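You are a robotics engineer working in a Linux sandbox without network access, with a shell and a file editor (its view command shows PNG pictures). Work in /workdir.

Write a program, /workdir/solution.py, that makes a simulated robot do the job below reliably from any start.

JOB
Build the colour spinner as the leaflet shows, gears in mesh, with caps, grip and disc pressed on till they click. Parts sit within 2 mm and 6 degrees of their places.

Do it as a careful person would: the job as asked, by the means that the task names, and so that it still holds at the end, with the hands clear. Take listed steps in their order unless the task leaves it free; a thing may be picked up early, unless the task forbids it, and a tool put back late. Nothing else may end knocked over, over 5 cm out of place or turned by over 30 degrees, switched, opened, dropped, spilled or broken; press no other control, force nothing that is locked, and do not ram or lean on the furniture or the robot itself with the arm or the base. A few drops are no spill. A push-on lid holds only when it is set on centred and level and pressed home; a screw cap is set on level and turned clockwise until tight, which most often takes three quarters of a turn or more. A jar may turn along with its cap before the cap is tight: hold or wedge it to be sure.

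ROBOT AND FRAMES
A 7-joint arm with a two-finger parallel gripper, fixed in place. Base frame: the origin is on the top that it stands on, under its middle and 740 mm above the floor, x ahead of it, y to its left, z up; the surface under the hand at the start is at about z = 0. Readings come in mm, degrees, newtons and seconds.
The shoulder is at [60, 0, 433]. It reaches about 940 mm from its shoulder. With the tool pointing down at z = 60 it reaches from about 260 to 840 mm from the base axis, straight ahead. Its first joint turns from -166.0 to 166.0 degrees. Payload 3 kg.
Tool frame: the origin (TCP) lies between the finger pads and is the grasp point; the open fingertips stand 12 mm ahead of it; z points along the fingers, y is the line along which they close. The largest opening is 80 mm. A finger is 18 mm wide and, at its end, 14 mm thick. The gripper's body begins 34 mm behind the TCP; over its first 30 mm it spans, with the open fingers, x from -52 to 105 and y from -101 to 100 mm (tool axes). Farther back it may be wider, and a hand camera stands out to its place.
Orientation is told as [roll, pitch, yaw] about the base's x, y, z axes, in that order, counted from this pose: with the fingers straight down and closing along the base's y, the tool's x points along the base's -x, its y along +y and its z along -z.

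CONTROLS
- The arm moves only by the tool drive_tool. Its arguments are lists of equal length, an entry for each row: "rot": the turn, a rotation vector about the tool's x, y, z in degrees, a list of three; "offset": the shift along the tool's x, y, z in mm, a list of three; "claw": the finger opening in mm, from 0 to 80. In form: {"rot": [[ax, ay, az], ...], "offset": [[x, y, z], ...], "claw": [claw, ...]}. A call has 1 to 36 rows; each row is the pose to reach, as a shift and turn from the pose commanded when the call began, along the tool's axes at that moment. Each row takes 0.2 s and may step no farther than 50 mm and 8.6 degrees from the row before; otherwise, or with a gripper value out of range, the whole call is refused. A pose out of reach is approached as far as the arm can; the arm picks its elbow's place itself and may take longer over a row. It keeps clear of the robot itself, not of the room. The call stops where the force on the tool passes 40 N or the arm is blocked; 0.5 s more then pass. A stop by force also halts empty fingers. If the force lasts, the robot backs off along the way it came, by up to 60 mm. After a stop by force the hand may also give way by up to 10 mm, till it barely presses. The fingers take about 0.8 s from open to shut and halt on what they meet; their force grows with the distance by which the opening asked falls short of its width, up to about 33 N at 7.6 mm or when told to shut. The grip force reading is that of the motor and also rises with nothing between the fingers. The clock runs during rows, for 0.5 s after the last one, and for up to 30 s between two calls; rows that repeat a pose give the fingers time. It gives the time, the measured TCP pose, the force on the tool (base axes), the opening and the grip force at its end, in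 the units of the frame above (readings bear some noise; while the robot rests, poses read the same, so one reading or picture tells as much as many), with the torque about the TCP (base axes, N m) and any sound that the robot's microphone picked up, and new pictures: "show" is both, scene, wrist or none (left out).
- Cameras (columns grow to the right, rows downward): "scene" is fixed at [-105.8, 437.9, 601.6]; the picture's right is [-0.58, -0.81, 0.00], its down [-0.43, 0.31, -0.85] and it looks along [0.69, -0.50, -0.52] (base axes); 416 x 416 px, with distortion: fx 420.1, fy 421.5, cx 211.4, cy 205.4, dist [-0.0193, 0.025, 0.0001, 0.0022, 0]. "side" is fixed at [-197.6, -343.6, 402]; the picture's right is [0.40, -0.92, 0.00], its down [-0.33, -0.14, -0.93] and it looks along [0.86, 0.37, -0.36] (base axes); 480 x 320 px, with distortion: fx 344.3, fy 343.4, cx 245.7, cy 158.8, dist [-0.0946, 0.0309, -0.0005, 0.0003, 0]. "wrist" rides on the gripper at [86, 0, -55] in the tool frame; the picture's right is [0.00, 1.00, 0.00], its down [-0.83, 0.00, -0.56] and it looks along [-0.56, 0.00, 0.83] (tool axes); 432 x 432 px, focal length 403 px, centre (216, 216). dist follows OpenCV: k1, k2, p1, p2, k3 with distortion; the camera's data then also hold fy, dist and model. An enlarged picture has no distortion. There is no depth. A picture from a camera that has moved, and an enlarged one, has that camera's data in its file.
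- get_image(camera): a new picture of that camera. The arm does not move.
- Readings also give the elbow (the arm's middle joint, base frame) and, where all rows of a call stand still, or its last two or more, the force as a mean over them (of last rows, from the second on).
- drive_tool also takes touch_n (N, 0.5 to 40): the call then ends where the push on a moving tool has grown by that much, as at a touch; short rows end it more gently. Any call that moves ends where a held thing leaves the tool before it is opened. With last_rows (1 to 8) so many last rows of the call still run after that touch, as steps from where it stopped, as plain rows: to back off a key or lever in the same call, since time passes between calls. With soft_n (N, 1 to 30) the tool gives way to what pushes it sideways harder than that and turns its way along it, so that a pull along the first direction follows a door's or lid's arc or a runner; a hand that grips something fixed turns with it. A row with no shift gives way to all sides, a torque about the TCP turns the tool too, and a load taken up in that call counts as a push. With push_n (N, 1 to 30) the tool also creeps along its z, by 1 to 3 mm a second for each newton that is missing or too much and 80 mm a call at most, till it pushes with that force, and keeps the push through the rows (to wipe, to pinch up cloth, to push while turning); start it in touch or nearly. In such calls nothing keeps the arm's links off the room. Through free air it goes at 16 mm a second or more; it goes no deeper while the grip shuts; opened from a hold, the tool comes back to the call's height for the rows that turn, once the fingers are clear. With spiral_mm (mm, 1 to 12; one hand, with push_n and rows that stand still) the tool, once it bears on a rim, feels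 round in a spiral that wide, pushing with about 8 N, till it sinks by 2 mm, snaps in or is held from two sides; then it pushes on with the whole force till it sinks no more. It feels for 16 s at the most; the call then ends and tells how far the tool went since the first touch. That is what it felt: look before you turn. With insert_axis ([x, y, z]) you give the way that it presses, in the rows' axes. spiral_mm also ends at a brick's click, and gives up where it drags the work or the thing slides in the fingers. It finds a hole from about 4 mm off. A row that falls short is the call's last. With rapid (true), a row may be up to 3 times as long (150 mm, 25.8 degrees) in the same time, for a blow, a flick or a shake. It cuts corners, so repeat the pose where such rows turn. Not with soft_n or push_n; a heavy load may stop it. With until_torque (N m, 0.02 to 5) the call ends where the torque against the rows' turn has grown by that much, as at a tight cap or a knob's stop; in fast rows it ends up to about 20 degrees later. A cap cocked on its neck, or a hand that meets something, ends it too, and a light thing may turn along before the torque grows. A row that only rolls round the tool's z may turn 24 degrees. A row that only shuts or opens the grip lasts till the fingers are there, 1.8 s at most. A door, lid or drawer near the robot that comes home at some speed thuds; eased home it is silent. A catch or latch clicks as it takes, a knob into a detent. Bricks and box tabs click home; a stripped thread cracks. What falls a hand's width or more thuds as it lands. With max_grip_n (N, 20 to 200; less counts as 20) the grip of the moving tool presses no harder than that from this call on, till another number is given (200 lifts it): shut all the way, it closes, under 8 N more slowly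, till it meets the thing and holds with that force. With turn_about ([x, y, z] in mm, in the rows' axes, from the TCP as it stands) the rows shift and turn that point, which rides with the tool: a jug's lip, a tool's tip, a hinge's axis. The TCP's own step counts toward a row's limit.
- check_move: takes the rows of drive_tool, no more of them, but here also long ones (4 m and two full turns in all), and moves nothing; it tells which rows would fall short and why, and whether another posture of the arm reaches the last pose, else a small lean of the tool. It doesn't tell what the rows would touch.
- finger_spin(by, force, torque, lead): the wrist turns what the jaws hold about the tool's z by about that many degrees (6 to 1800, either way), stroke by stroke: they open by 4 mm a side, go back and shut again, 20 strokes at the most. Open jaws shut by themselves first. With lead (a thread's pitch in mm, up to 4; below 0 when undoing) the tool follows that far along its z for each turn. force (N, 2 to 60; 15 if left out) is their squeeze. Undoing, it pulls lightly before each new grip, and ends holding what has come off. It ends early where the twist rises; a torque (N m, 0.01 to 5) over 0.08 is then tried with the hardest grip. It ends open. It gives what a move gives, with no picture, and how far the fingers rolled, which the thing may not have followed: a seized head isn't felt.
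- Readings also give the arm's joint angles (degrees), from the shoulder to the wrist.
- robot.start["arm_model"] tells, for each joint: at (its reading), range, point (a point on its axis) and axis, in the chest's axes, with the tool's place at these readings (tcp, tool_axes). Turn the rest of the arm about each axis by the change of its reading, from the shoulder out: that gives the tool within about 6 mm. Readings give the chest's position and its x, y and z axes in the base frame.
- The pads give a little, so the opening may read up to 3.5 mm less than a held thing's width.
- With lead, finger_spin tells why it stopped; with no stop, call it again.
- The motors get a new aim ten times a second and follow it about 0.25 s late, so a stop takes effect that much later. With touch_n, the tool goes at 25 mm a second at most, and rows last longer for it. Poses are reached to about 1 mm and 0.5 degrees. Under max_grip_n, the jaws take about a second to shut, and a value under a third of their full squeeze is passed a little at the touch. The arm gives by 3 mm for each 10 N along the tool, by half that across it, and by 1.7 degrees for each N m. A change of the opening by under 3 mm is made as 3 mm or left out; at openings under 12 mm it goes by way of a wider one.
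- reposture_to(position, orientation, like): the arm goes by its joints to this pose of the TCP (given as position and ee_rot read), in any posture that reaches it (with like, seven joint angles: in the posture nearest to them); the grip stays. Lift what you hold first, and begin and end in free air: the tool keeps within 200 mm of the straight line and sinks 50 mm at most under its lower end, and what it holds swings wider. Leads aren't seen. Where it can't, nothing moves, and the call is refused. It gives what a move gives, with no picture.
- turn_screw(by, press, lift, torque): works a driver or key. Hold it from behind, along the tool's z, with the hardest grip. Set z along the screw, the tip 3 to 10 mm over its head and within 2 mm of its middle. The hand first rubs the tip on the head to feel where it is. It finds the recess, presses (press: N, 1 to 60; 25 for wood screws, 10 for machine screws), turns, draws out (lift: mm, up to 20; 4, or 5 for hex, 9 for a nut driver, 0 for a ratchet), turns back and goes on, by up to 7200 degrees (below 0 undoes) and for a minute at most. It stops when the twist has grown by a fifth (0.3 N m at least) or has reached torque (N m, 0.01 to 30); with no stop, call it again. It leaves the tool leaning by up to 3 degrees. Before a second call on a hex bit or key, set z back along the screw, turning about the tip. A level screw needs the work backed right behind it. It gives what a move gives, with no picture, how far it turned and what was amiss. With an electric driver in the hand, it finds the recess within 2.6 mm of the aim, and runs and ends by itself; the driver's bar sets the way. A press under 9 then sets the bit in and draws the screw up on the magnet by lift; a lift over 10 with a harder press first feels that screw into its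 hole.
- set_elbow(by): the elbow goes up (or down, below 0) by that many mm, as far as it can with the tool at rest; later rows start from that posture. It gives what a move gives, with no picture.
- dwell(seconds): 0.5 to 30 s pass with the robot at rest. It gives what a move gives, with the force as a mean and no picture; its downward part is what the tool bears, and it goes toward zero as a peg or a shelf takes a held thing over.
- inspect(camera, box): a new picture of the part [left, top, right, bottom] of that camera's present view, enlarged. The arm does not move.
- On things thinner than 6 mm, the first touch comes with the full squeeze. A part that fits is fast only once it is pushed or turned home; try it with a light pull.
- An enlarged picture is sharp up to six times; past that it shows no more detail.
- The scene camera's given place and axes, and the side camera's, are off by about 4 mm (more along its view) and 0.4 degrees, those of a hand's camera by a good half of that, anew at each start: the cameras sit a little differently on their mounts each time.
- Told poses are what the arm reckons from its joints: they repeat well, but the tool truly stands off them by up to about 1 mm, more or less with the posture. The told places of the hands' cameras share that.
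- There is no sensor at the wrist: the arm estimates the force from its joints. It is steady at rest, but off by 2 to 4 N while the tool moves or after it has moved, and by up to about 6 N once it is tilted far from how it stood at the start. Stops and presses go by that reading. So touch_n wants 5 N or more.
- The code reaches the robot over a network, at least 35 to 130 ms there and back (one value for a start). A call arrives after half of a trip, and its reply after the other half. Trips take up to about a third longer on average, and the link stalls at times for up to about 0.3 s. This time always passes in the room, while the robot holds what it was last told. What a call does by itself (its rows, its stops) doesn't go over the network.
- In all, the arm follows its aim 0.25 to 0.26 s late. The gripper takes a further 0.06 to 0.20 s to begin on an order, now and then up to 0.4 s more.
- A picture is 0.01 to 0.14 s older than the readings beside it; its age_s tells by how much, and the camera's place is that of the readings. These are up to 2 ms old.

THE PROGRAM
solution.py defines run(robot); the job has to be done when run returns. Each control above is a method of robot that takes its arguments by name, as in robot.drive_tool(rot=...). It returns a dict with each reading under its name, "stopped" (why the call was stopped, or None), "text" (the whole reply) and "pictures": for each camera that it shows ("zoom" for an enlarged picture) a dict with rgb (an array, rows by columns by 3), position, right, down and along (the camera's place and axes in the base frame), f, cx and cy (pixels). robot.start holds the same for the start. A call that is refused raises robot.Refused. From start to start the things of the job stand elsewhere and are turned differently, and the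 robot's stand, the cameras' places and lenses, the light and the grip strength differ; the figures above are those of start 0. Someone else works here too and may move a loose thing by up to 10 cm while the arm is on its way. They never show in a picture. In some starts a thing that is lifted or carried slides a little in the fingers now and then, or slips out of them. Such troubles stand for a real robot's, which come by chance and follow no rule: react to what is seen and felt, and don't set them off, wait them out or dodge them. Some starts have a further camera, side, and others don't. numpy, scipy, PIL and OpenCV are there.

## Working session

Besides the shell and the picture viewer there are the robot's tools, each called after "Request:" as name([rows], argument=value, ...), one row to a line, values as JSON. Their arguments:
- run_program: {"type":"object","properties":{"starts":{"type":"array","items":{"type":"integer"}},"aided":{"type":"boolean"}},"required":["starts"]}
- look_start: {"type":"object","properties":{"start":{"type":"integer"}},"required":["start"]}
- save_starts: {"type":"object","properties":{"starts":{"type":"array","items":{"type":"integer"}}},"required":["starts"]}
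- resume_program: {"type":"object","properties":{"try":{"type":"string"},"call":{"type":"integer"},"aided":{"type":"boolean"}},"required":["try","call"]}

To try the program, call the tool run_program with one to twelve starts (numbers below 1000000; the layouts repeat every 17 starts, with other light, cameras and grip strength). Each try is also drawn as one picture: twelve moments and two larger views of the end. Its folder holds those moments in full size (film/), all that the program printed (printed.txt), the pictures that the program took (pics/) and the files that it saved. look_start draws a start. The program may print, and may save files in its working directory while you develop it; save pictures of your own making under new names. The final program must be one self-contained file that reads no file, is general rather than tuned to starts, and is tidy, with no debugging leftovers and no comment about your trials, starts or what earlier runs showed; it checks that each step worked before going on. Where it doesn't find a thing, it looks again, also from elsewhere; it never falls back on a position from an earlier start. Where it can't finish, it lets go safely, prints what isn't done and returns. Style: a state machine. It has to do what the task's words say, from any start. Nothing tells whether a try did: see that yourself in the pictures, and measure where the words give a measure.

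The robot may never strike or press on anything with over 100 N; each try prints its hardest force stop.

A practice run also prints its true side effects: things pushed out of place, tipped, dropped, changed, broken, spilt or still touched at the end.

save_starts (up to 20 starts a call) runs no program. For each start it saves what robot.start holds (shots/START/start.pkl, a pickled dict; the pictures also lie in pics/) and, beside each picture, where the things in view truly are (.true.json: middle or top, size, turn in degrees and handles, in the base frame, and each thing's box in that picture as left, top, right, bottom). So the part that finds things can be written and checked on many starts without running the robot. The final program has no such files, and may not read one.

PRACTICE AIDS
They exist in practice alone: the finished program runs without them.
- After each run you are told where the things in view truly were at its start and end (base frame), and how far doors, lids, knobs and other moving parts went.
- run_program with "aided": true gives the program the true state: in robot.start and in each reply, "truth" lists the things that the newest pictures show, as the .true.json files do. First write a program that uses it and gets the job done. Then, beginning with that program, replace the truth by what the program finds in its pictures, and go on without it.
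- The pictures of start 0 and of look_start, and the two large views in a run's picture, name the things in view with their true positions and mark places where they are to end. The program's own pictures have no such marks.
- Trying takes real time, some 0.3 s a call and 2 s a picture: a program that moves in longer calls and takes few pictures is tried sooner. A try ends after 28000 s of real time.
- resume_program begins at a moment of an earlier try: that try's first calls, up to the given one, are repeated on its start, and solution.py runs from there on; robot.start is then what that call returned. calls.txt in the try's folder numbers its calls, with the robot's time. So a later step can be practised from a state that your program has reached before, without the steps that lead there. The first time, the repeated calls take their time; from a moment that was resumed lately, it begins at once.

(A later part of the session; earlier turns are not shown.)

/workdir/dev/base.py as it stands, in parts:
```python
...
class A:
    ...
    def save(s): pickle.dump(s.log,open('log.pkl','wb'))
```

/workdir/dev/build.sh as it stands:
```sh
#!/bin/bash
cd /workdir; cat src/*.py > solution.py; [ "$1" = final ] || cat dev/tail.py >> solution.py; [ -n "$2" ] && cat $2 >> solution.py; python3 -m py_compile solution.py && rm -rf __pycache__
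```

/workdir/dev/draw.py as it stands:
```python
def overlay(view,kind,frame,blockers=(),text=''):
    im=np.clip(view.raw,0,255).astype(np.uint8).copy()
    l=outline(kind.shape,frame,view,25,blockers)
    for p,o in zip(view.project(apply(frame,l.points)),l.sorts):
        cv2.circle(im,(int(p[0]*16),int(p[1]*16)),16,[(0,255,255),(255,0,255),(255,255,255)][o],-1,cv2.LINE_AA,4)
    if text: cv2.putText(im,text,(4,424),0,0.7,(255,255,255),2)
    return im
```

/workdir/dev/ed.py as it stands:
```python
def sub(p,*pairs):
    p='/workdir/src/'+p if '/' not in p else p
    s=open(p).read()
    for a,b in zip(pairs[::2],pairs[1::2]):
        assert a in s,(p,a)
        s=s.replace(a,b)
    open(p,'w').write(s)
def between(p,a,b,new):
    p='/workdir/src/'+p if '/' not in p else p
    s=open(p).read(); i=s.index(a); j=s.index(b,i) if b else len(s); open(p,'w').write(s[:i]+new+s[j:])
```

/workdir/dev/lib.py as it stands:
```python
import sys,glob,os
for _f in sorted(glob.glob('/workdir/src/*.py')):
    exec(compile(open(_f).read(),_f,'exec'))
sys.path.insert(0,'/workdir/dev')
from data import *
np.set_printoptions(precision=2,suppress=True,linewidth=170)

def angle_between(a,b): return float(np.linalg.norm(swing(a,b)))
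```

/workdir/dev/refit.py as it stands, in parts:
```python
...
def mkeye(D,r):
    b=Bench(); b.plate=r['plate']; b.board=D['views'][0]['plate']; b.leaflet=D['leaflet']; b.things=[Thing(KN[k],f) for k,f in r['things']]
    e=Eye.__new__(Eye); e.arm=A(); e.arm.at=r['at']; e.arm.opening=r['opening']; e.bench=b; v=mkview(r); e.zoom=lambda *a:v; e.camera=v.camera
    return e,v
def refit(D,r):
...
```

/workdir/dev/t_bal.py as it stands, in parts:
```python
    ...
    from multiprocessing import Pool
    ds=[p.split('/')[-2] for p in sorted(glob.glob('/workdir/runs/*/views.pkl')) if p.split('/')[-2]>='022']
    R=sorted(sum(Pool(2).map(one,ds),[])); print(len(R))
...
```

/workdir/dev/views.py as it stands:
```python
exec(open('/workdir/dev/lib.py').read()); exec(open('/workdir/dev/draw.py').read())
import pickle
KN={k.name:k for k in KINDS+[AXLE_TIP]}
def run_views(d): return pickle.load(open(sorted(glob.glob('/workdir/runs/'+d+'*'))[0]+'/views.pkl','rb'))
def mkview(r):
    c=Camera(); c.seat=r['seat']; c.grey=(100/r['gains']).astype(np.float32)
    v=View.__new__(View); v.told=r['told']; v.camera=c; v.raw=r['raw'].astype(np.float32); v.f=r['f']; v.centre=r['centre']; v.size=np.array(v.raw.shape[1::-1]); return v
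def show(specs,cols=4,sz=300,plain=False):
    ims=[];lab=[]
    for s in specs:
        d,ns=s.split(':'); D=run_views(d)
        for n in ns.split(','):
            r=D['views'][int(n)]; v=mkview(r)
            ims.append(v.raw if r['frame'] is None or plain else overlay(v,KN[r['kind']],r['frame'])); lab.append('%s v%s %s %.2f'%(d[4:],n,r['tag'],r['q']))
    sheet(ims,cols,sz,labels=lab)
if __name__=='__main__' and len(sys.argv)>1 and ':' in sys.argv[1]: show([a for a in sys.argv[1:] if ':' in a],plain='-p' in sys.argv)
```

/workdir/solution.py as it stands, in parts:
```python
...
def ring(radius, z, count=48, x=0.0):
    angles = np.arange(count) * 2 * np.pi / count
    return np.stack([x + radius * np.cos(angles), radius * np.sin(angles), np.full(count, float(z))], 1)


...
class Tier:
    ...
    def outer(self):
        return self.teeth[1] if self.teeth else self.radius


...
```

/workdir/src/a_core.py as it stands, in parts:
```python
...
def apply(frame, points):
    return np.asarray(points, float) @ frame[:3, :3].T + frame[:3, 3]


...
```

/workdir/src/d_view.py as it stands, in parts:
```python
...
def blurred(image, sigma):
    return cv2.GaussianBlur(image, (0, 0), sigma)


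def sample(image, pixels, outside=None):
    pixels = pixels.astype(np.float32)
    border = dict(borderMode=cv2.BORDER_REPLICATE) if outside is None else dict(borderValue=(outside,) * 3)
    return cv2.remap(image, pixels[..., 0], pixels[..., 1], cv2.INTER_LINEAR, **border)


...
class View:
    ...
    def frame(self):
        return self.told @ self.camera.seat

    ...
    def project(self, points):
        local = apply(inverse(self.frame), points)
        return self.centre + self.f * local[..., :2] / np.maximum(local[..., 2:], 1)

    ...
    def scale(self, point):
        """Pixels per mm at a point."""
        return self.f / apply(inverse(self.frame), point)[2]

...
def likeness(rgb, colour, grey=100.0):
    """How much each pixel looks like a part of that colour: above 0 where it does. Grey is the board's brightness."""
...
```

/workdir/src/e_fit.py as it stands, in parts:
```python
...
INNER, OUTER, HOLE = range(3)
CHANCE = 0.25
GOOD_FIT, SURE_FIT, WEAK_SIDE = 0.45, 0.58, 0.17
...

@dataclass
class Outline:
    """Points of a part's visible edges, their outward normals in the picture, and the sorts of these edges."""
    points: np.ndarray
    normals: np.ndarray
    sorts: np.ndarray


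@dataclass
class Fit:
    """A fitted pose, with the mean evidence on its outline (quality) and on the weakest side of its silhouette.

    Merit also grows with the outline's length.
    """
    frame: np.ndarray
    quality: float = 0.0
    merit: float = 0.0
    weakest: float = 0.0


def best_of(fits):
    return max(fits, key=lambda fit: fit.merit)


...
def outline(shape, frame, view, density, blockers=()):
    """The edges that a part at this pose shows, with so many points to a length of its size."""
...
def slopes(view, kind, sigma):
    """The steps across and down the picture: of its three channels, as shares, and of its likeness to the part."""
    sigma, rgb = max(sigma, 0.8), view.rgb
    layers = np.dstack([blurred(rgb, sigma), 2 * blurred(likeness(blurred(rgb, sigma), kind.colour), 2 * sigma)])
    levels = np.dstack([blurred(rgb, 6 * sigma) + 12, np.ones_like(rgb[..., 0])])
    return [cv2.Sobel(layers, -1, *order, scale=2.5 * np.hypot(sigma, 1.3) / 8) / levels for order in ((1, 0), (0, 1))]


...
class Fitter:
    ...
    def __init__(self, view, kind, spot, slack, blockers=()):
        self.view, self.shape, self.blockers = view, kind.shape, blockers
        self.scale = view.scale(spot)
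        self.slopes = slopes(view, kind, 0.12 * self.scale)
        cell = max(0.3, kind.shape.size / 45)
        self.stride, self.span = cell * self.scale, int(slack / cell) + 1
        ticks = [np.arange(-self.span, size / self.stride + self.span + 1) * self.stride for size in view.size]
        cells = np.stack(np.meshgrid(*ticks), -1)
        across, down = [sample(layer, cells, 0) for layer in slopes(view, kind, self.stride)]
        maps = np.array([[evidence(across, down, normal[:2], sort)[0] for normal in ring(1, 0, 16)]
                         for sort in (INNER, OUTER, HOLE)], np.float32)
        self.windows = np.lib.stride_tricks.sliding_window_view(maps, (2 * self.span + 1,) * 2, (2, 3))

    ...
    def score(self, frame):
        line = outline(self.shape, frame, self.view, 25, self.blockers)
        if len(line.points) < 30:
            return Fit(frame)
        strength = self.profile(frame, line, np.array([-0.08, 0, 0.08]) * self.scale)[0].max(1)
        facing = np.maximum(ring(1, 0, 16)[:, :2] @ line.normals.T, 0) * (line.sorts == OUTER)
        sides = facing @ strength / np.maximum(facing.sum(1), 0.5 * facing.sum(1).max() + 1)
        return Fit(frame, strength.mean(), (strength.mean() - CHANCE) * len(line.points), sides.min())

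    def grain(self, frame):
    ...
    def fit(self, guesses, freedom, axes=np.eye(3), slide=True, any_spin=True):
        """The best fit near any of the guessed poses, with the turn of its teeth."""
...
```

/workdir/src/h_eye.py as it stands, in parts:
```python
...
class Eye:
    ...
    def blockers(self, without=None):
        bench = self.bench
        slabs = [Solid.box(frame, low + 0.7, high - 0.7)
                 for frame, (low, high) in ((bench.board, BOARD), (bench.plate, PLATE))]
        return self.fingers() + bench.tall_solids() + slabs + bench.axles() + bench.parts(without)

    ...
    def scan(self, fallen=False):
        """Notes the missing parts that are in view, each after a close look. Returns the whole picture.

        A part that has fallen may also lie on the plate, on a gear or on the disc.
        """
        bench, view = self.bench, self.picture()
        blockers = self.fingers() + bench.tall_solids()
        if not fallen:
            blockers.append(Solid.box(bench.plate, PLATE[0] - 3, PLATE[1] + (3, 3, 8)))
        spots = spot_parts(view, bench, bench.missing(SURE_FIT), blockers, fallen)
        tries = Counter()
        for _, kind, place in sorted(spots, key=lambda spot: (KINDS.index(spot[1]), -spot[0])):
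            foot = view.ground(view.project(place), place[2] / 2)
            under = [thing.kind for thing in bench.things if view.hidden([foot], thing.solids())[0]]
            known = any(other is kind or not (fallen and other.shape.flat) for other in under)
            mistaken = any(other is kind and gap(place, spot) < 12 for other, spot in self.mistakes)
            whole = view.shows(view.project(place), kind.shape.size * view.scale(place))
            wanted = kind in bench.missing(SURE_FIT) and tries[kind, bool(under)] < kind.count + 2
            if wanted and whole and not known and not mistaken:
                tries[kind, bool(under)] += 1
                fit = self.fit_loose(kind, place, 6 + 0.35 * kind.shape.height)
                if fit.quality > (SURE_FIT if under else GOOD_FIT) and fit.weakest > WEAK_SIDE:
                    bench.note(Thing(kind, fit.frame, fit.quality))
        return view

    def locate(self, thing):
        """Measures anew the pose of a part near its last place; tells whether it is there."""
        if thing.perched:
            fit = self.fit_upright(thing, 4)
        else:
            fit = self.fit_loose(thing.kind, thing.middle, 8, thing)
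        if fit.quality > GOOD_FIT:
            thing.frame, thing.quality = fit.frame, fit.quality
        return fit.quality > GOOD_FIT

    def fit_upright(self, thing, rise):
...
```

```bash
cd /workdir; cat > dev/t_regress.py <<'EOF'
exec(open("/workdir/dev/refit.py").read().rsplit("\nif __n"+"ame__",1)[0])
def one(d):
    D=run_views(d); out=[]; c=0
    for n,r in enumerate(D['views']):
        if r['tag']!='loose': continue
        k=KN[r['kind']]; v,f=refit(D,r); c+=1
        new=f.quality>GOOD_FIT and (r['slack']==8 or f.weakest>WEAK_SIDE); old=r['q']>GOOD_FIT
        dm=np.linalg.norm(apply(f.frame,k.shape.middle)-apply(r['frame'],k.shape.middle)); a=f.frame[:3,2]@r['frame'][:3,2]; da=np.degrees(np.arccos(min(1,abs(a) if k.shape.reversible else a)))
        if new!=old or (old and (dm>1 or da>3)): out.append('%s v%d %s %s q%.2f>%.2f w%.2f moved %.1f turned %.0f'%(d,n,r['kind'],'locate' if r['slack']==8 else 'scan',r['q'],f.quality,f.weakest,dm,da))
    return '%s: %d fits\n'%(d,c)+''.join('   '+o+'\n' for o in out)
if __name__=='__main__':
    from multiprocessing import Pool
    ds=[p.split('/')[-2] for p in sorted(glob.glob('/workdir/runs/%s_*/views.pkl'%sys.argv[1])) if 'start135' not in p]
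    for o in Pool(2).imap_unordered(one,ds): print(o,end='',flush=True)
EOF
OMP_NUM_THREADS=1 timeout 570 python3 dev/t_regress.py 029
```

```text
029_start128: 26 fits
029_start129: 29 fits
029_start130: 29 fits
029_start131: 34 fits
   029_start131 v18 short spacer locate q0.55>0.45 w0.21 moved 1.3 turned 7
029_start132: 28 fits
029_start133: 32 fits
   029_start133 v5 crank grip scan q0.56>0.66 w0.06 moved 11.9 turned 18
029_start137: 26 fits
029_start134: 33 fits
029_start138: 30 fits
029_start139: 35 fits
029_start140: 34 fits
```

```bash
cd /workdir; grep -n -B8 -A6 ' v18 ' runs/029_start131/log.txt | cut -c1-170; python3 dev/views.py 029_start131:18; cp pics/g.png /tmp/g1.png; python3 dev/refit.py 029_start131:18; python3 -c "
from PIL import Image
a=Image.open('/tmp/g1.png').crop((0,0,300,300)); b=Image.open('/workdir/pics/g.png').crop((0,0,300,300)); c=Image.new('RGB',(600,300)); c.paste(a,(0,0)); c.paste(b,(300,0)); c.resize((1000,500)).save('/workdir/pics/g2.png')"
```

```text
48-   plan end_grasp None 1.4s
49-   plan grasp None 14.0s
50-   plan nudge None 13.9s
51-> APPROACH #100 t119 cpu64 short spacer on axle B
52-   plan grasp None 7.4s
53-   plan end_grasp None 1.4s
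54-   plan grasp None 13.1s
55-   plan nudge None 13.0s
56:   v18 loose short spacer q0.55 [-143.1 -168.2    2.4] tilt74.7 spin-179.7  0.7s
57-   plan grasp [647.1 107.5  14.9] y-180 p0 r0 c132 2.4s
58-> GRASP #107 t163 cpu102 
59-   #109 drive {'touch_n': 8} t167 [647.7, 107.6, 15.0] F [-0.3, -0.4, 1.1] op 23.3 
60-> APPROACH #112 t171 cpu102 short spacer on axle B
61-   plan grasp [647.1 107.5  14.9] y-180 p0 r0 c122 1.9s
62-   #113 set_e {'by': 150} t174 [646.9, 108.0, 70.0] F [0.9, -1.6, 0.7] op 23.1 out of reach, approached as far as the arm can: row 1
start131 v18 0.55>0.45 [643.7  108.07   5.68] [0.96 0.13 0.24]
```

View /workdir/pics/g2.png

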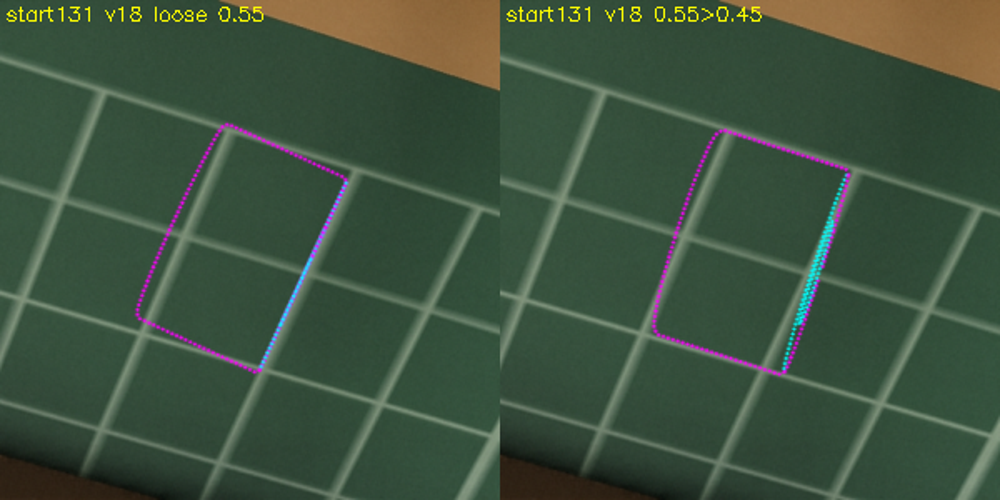

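```bash
cd /workdir; grep -v set_e runs/029_start131/log.txt | sed -n '1,95p' | cut -c1-170 | grep -n -i "spacer\|^>\|drive" | cut -c1-170 | head -70
```

```text
1:> CALIBRATE #5 t4 cpu1 
2:> SURVEY #31 t30 cpu2 
6:   v3 loose long spacer q0.77 [-167.9 -109.2   12. ] tilt0.2 spin-178.4  0.7s
7:   v4 loose short spacer q0.78 [-157.5 -169.7   -0. ] tilt0.1 spin-178.5  0.8s
13:   v10 loose medium spacer q0.73 [214.2 -83.   12. ] tilt0.1 spin175.2  1.0s
15:> NEXT_STEP #59 t58 cpu17 
16:> APPROACH #59 t58 cpu17 tall pinion on axle A
20:> GRASP #63 t68 cpu19 
21:   #65 drive {'touch_n': 8} t74 [620.2, -148.2, 39.9] F [-0.4, -0.7, 0.7] op 28.6 
22:> CARRY #68 t77 cpu19 
28:> INSERT #73 t80 cpu20 
29:   #77 drive {'touch_n': 16.0} t86 [547.9, -60.4, 100.3] F [-1.0, 0.4, 0.3] op 13.2 stopped in row 4: touch
30:   #78 drive {'touch_n': 16.0} t89 [546.9, -60.3, 61.9] F [-1.9, -0.6, 3.6] op 13.2 
31:> VERIFY #81 t92 cpu20 
34:> NEXT_STEP #86 t98 cpu21 
35:> APPROACH #86 t98 cpu21 short spacer on axle B
37:   v16 loose short spacer q0.73 [-156.  -171.3   -0. ] tilt0.1 spin178.7  0.5s
39:> GRASP #91 t105 cpu25 
40:   #93 drive {'touch_n': 8} t112 [651.5, 111.3, 14.5] F [-0.2, -0.6, 2.3] op 29.8 
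41:> APPROACH #96 t115 cpu25 short spacer on axle B
43:   v17 loose short spacer q0.52 [-154.4 -166.7    1.1] tilt95.8 spin3.5  0.6s
48:> APPROACH #100 t119 cpu64 short spacer on axle B
53:   v18 loose short spacer q0.55 [-143.1 -168.2    2.4] tilt74.7 spin-179.7  0.7s
55:> GRASP #107 t163 cpu102 
56:   #109 drive {'touch_n': 8} t167 [647.7, 107.6, 15.0] F [-0.3, -0.4, 1.1] op 23.3 
57:> APPROACH #112 t171 cpu102 short spacer on axle B
59:   v19 loose short spacer q0.30 [-164.9 -166.9    8. ] tilt90.0 spin0.5  0.6s
60:> LOST #117 t176 cpu105 
61:> SEARCH #117 t176 cpu105 
62:   v20 loose short spacer q0.74 [ -95.6 -184.7   -0. ] tilt0.1 spin179.4  0.5s
63:> NEXT_STEP #122 t180 cpu105 
64:> APPROACH #122 t180 cpu105 short spacer on axle B
66:   v21 loose short spacer q0.68 [ -96.3 -184.6   -0. ] tilt0.1 spin179.4  0.5s
68:> GRASP #127 t187 cpu109 
69:   #129 drive {'touch_n': 8} t193 [592.1, 124.5, 14.6] F [-0.6, -1.0, 0.2] op 29.4 
70:> CARRY #132 t196 cpu109 
72:   v22 held short spacer q0.70 moved [-1.   0.1  0.6] turned [ 0.2  0.5 -0. ]  0.4s
76:> INSERT #137 t200 cpu110 
77:   #141 drive {'touch_n': 16.0} t205 [513.7, -60.2, 67.0] F [-0.7, -0.4, -1.6] op 15.1 stopped in row 5: touch
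78:   #142 drive {'touch_n': 16.0} t208 [513.9, -60.4, 37.4] F [0.0, -1.1, 2.7] op 15.1 
79:> VERIFY #145 t211 cpu110 
81:   v24 upright short spacer q0.62 [-17.1   0.1  21.8] tilt0.3 spin167.2  0.4s
82:> NEXT_STEP #151 t220 cpu110 
83:> APPROACH #151 t220 cpu110 blue gear on axle B
87:> GRASP #156 t226 cpu112 
88:   #158 drive {'touch_n': 8} t232 [760.5, -25.9, 35.7] F [-0.2, -2.0, 0.6] op 37.4 
89:> CARRY #161 t236 cpu112 
95:> INSERT #167 t240 cpu114 
```

```bash
cd /workdir; cat > dev/t_inside.py <<'EOF'
exec(open("/workdir/dev/refit.py").read().rsplit("\nif __n"+"ame__",1)[0])
def one(d):
    D=run_views(d); out=[]
    for n,r in enumerate(D['views']):
        if r['tag']!='loose' or r['q']<0.40: continue
        k=KN[r['kind']]
        e,v=mkeye(D,r); m=apply(r['frame'],k.shape.middle)
        own=[t for t in e.bench.things if t.kind is k and np.linalg.norm(t.middle-r['spot'])<1]
        line=outline(k.shape,r['frame'],v,25,e.blockers(own[0] if own and r['slack']==8 else None)); o=line.sorts==OUTER
        if o.sum()<10: continue
        px=v.project(apply(r['frame'],line.points[o])); s=v.scale(m); L=likeness(blurred(v.rgb,1),k.colour)
        ins,outs=[sample(L,(px+sg*1.5*s*line.normals[o])[None])[0] for sg in(-1,1)]
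        out.append((r['kind'],np.mean(ins-outs),np.median(ins),d,n,r['q'],'locate' if r['slack']==8 else 'scan'))
    return out
if __name__=='__main__':
    from multiprocessing import Pool
    ds=[p.split('/')[-2] for p in sorted(glob.glob('/workdir/runs/*/views.pkl')) if p.split('/')[-2]>='022']
    R=sorted(sum(Pool(2).map(one,ds),[])); print(len(R)); pickle.dump(R,open('/tmp/ins.pkl','wb'))
    for k in KN:
        rs=[r for r in R if r[0]==k]; print(k,len(rs),'median %.2f'%np.median([r[1] for r in rs]))
        print('    '+' | '.join('%.2f %.2f %s v%d q%.2f %s'%(r[1],r[2],r[3].replace('_start','/'),r[4],r[5],r[6][0]) for r in rs[:(22 if 'grip' in k else 10 if 'spacer' in k else 4)]))
EOF
OMP_NUM_THREADS=1 timeout 560 python3 dev/t_inside.py
```

```text
1300
colour disc 115 median 0.60
    0.12 0.27 038/6 v3 q0.62 l | 0.14 0.22 036/0 v3 q0.60 l | 0.21 0.14 038/6 v4 q0.64 l | 0.31 0.70 037/4 v3 q0.74 l
blue gear 113 median 0.61
    0.41 0.15 024/104 v1 q0.54 s | 0.41 0.16 022/82 v1 q0.55 s | 0.41 0.16 029/128 v1 q0.53 s | 0.42 0.19 030/1 v1 q0.55 s
yellow gear 120 median 0.79
    0.53 0.05 022/85 v14 q0.60 s | 0.56 0.11 024/106 v12 q0.61 s | 0.61 0.15 030/1 v10 q0.62 s | 0.61 0.14 029/137 v9 q0.62 s
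crank gear 87 median 0.74
    0.60 0.50 030/0 v51 q0.63 l | 0.63 0.50 023/119 v40 q0.61 l | 0.63 0.50 022/81 v39 q0.63 l | 0.63 0.50 030/2 v53 q0.61 l
tall pinion 130 median 0.63
    -0.03 -0.88 029/135 v28 q0.41 s | -0.00 -0.61 029/135 v27 q0.40 s | -0.00 -0.35 029/134 v8 q0.41 s | 0.01 -0.41 024/105 v2 q0.41 s
long spacer 97 median 0.75
    0.38 0.10 029/133 v3 q0.69 s | 0.40 -0.48 030/2 v3 q0.69 s | 0.42 -0.23 029/138 v3 q0.70 s | 0.42 0.06 022/79 v3 q0.71 s | 0.43 0.29 024/104 v3 q0.69 s | 0.43 0.21 030/7 v3 q0.73 s | 0.43 0.07 022/85 v4 q0.73 s | 0.44 0.08 029/139 v4 q0.74 s | 0.44 0.24 024/109 v4 q0.71 s | 0.44 0.07 029/135 v3 q0.72 s
short spacer 96 median 0.66
    -0.01 -0.18 029/131 v18 q0.55 l | -0.00 -0.16 029/131 v17 q0.52 l | 0.34 -0.03 030/0 v24 q0.69 s | 0.41 0.01 029/128 v4 q0.75 s | 0.42 0.13 028/120 v4 q0.72 s | 0.43 -0.02 022/77 v6 q0.78 s | 0.43 0.14 024/107 v4 q0.68 s | 0.44 0.16 030/5 v4 q0.70 s | 0.45 -0.03 029/131 v4 q0.78 s | 0.45 0.17 029/133 v4 q0.67 s
medium spacer 90 median 0.63
    -0.05 -0.50 030/7 v5 q0.53 s | -0.04 -0.50 024/107 v5 q0.53 s | -0.02 -0.50 023/102 v6 q0.56 s | -0.01 -0.50 022/82 v5 q0.47 s | -0.01 -0.50 024/105 v6 q0.48 s | 0.35 -0.15 022/85 v41 q0.72 l | 0.37 -0.15 024/108 v8 q0.76 s | 0.38 -0.07 024/105 v10 q0.76 s | 0.40 -0.09 024/106 v10 q0.74 s | 0.41 0.05 022/79 v10 q0.71 s
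crank grip 177 median 0.84
    -0.12 -0.15 029/135 v90 q0.48 l | -0.05 -0.71 024/108 v5 q0.47 s | -0.03 -0.69 030/6 v7 q0.49 s | -0.02 -0.64 029/135 v114 q0.55 l | -0.01 -0.65 029/135 v99 q0.40 s | -0.01 -0.56 029/135 v119 q0.47 l | -0.00 -0.59 029/135 v115 q0.53 l | 0.03 -0.45 029/135 v112 q0.51 s | 0.03 -0.80 029/135 v117 q0.45 l | 0.04 -0.05 029/135 v95 q0.56 l | 0.04 -0.06 029/135 v96 q0.64 l | 0.06 -0.55 029/135 v113 q0.51 l | 0.09 -0.01 029/135 v103 q0.54 l | 0.09 0.14 029/135 v91 q0.61 l | 0.09 -0.46 024/107 v7 q0.58 s | 0.11 -0.66 030/5 v5 q0.43 s | 0.11 -0.45 024/107 v6 q0.44 s | 0.12 0.01 029/135 v97 q0.42 l | 0.16 0.32 029/135 v89 q0.68 l | 0.19 -0.93 022/81 v5 q0.47 s | 0.20 -0.52 029/135 v116 q0.47 l | 0.21 0.10 029/135 v102 q0.50 s
axle cap 275 median 0.86
    0.57 -0.06 024/108 v6 q0.76 s | 0.61 0.24 022/79 v5 q0.66 s | 0.61 0.10 030/6 v8 q0.74 s | 0.61 0.08 022/85 v28 q0.76 s
axle tip 0 median nan
    
numpy/_core/fromnumeric.py:3860: RuntimeWarning: Mean of empty slice.
  return _methods._mean(a, axis=axis, dtype=dtype,
numpy/_core/_methods.py:144: RuntimeWarning: invalid value encountered in scalar divide
  ret = ret.dtype.type(ret / rcount)
```

```bash
cd /workdir; python3 - <<'EOF'
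exec(open('/workdir/dev/ed.py').read())
between('e_fit.py','@dataclass\nclass Fit:','def best_of',
'''@dataclass
class Fit:
    """A fitted pose, with the mean evidence on its outline (quality) and on the weakest side of its silhouette.

    Merit also grows with the outline's length. Contrast tells how much more its inside has the part's colour.
    """
    frame: np.ndarray
    quality: float = 0.0
    merit: float = 0.0
    weakest: float = 0.0
    contrast: float = 0.0

    @property
    def credible(self):
        return self.quality > (GOOD_FIT if self.contrast > 0.1 else SURE_FIT)


''')
sub('e_fit.py',
"""        self.slopes = slopes(view, kind, 0.12 * self.scale)
""","""        self.slopes, self.likeness = slopes(view, kind, 0.12 * self.scale), likeness(blurred(view.rgb, 1), kind.colour)
""",
"""        facing = np.maximum(ring(1, 0, 16)[:, :2] @ line.normals.T, 0) * (line.sorts == OUTER)
        sides = facing @ strength / np.maximum(facing.sum(1), 0.5 * facing.sum(1).max() + 1)
        return Fit(frame, strength.mean(), (strength.mean() - CHANCE) * len(line.points), sides.min())
""","""        outer, pixels = line.sorts == OUTER, self.view.project(apply(frame, line.points))
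        facing = np.maximum(ring(1, 0, 16)[:, :2] @ line.normals.T, 0) * outer
        sides = facing @ strength / np.maximum(facing.sum(1), 0.5 * facing.sum(1).max() + 1)
        inside, outside = sample(self.likeness, pixels + np.multiply.outer((-1.5, 1.5), self.scale * line.normals))
        contrast = (inside - outside) @ outer / max(outer.sum(), 1)
        return Fit(frame, strength.mean(), (strength.mean() - CHANCE) * len(line.points), sides.min(), contrast)
""")
sub('h_eye.py',"if fit.quality > (SURE_FIT if under else GOOD_FIT) and fit.weakest > WEAK_SIDE:","if (fit.quality > SURE_FIT if under else fit.credible) and fit.weakest > WEAK_SIDE:",
"""        if fit.quality > GOOD_FIT:
            thing.frame, thing.quality = fit.frame, fit.quality
        return fit.quality > GOOD_FIT
""","""        if fit.credible:
            thing.frame, thing.quality = fit.frame, fit.quality
        return fit.credible
""")
sub('/workdir/dev/t_regress.py',"new=f.quality>GOOD_FIT and","new=f.credible and","w%.2f moved","w%.2f c%.2f moved","f.weakest,dm","f.weakest,f.contrast,dm")
EOF
dev/build.sh final; awk 'length>120' solution.py; OMP_NUM_THREADS=1 timeout 570 python3 dev/t_regress.py 029
```

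```text
029_start128: 26 fits
029_start129: 29 fits
029_start130: 29 fits
029_start131: 34 fits
   029_start131 v17 short spacer locate q0.52>0.51 w0.28 c0.00 moved 0.3 turned 2
   029_start131 v18 short spacer locate q0.55>0.45 w0.21 c-0.01 moved 1.3 turned 7
029_start132: 28 fits
029_start133: 32 fits
   029_start133 v5 crank grip scan q0.56>0.66 w0.06 c0.39 moved 11.9 turned 18
029_start137: 26 fits
029_start134: 33 fits
029_start138: 30 fits
029_start139: 35 fits
029_start140: 34 fits
```

```bash
cd /workdir; dev/build.sh; rm -rf /tmp/src_bak_041; cp -r src /tmp/src_bak_041
```

```text
(no output)
```

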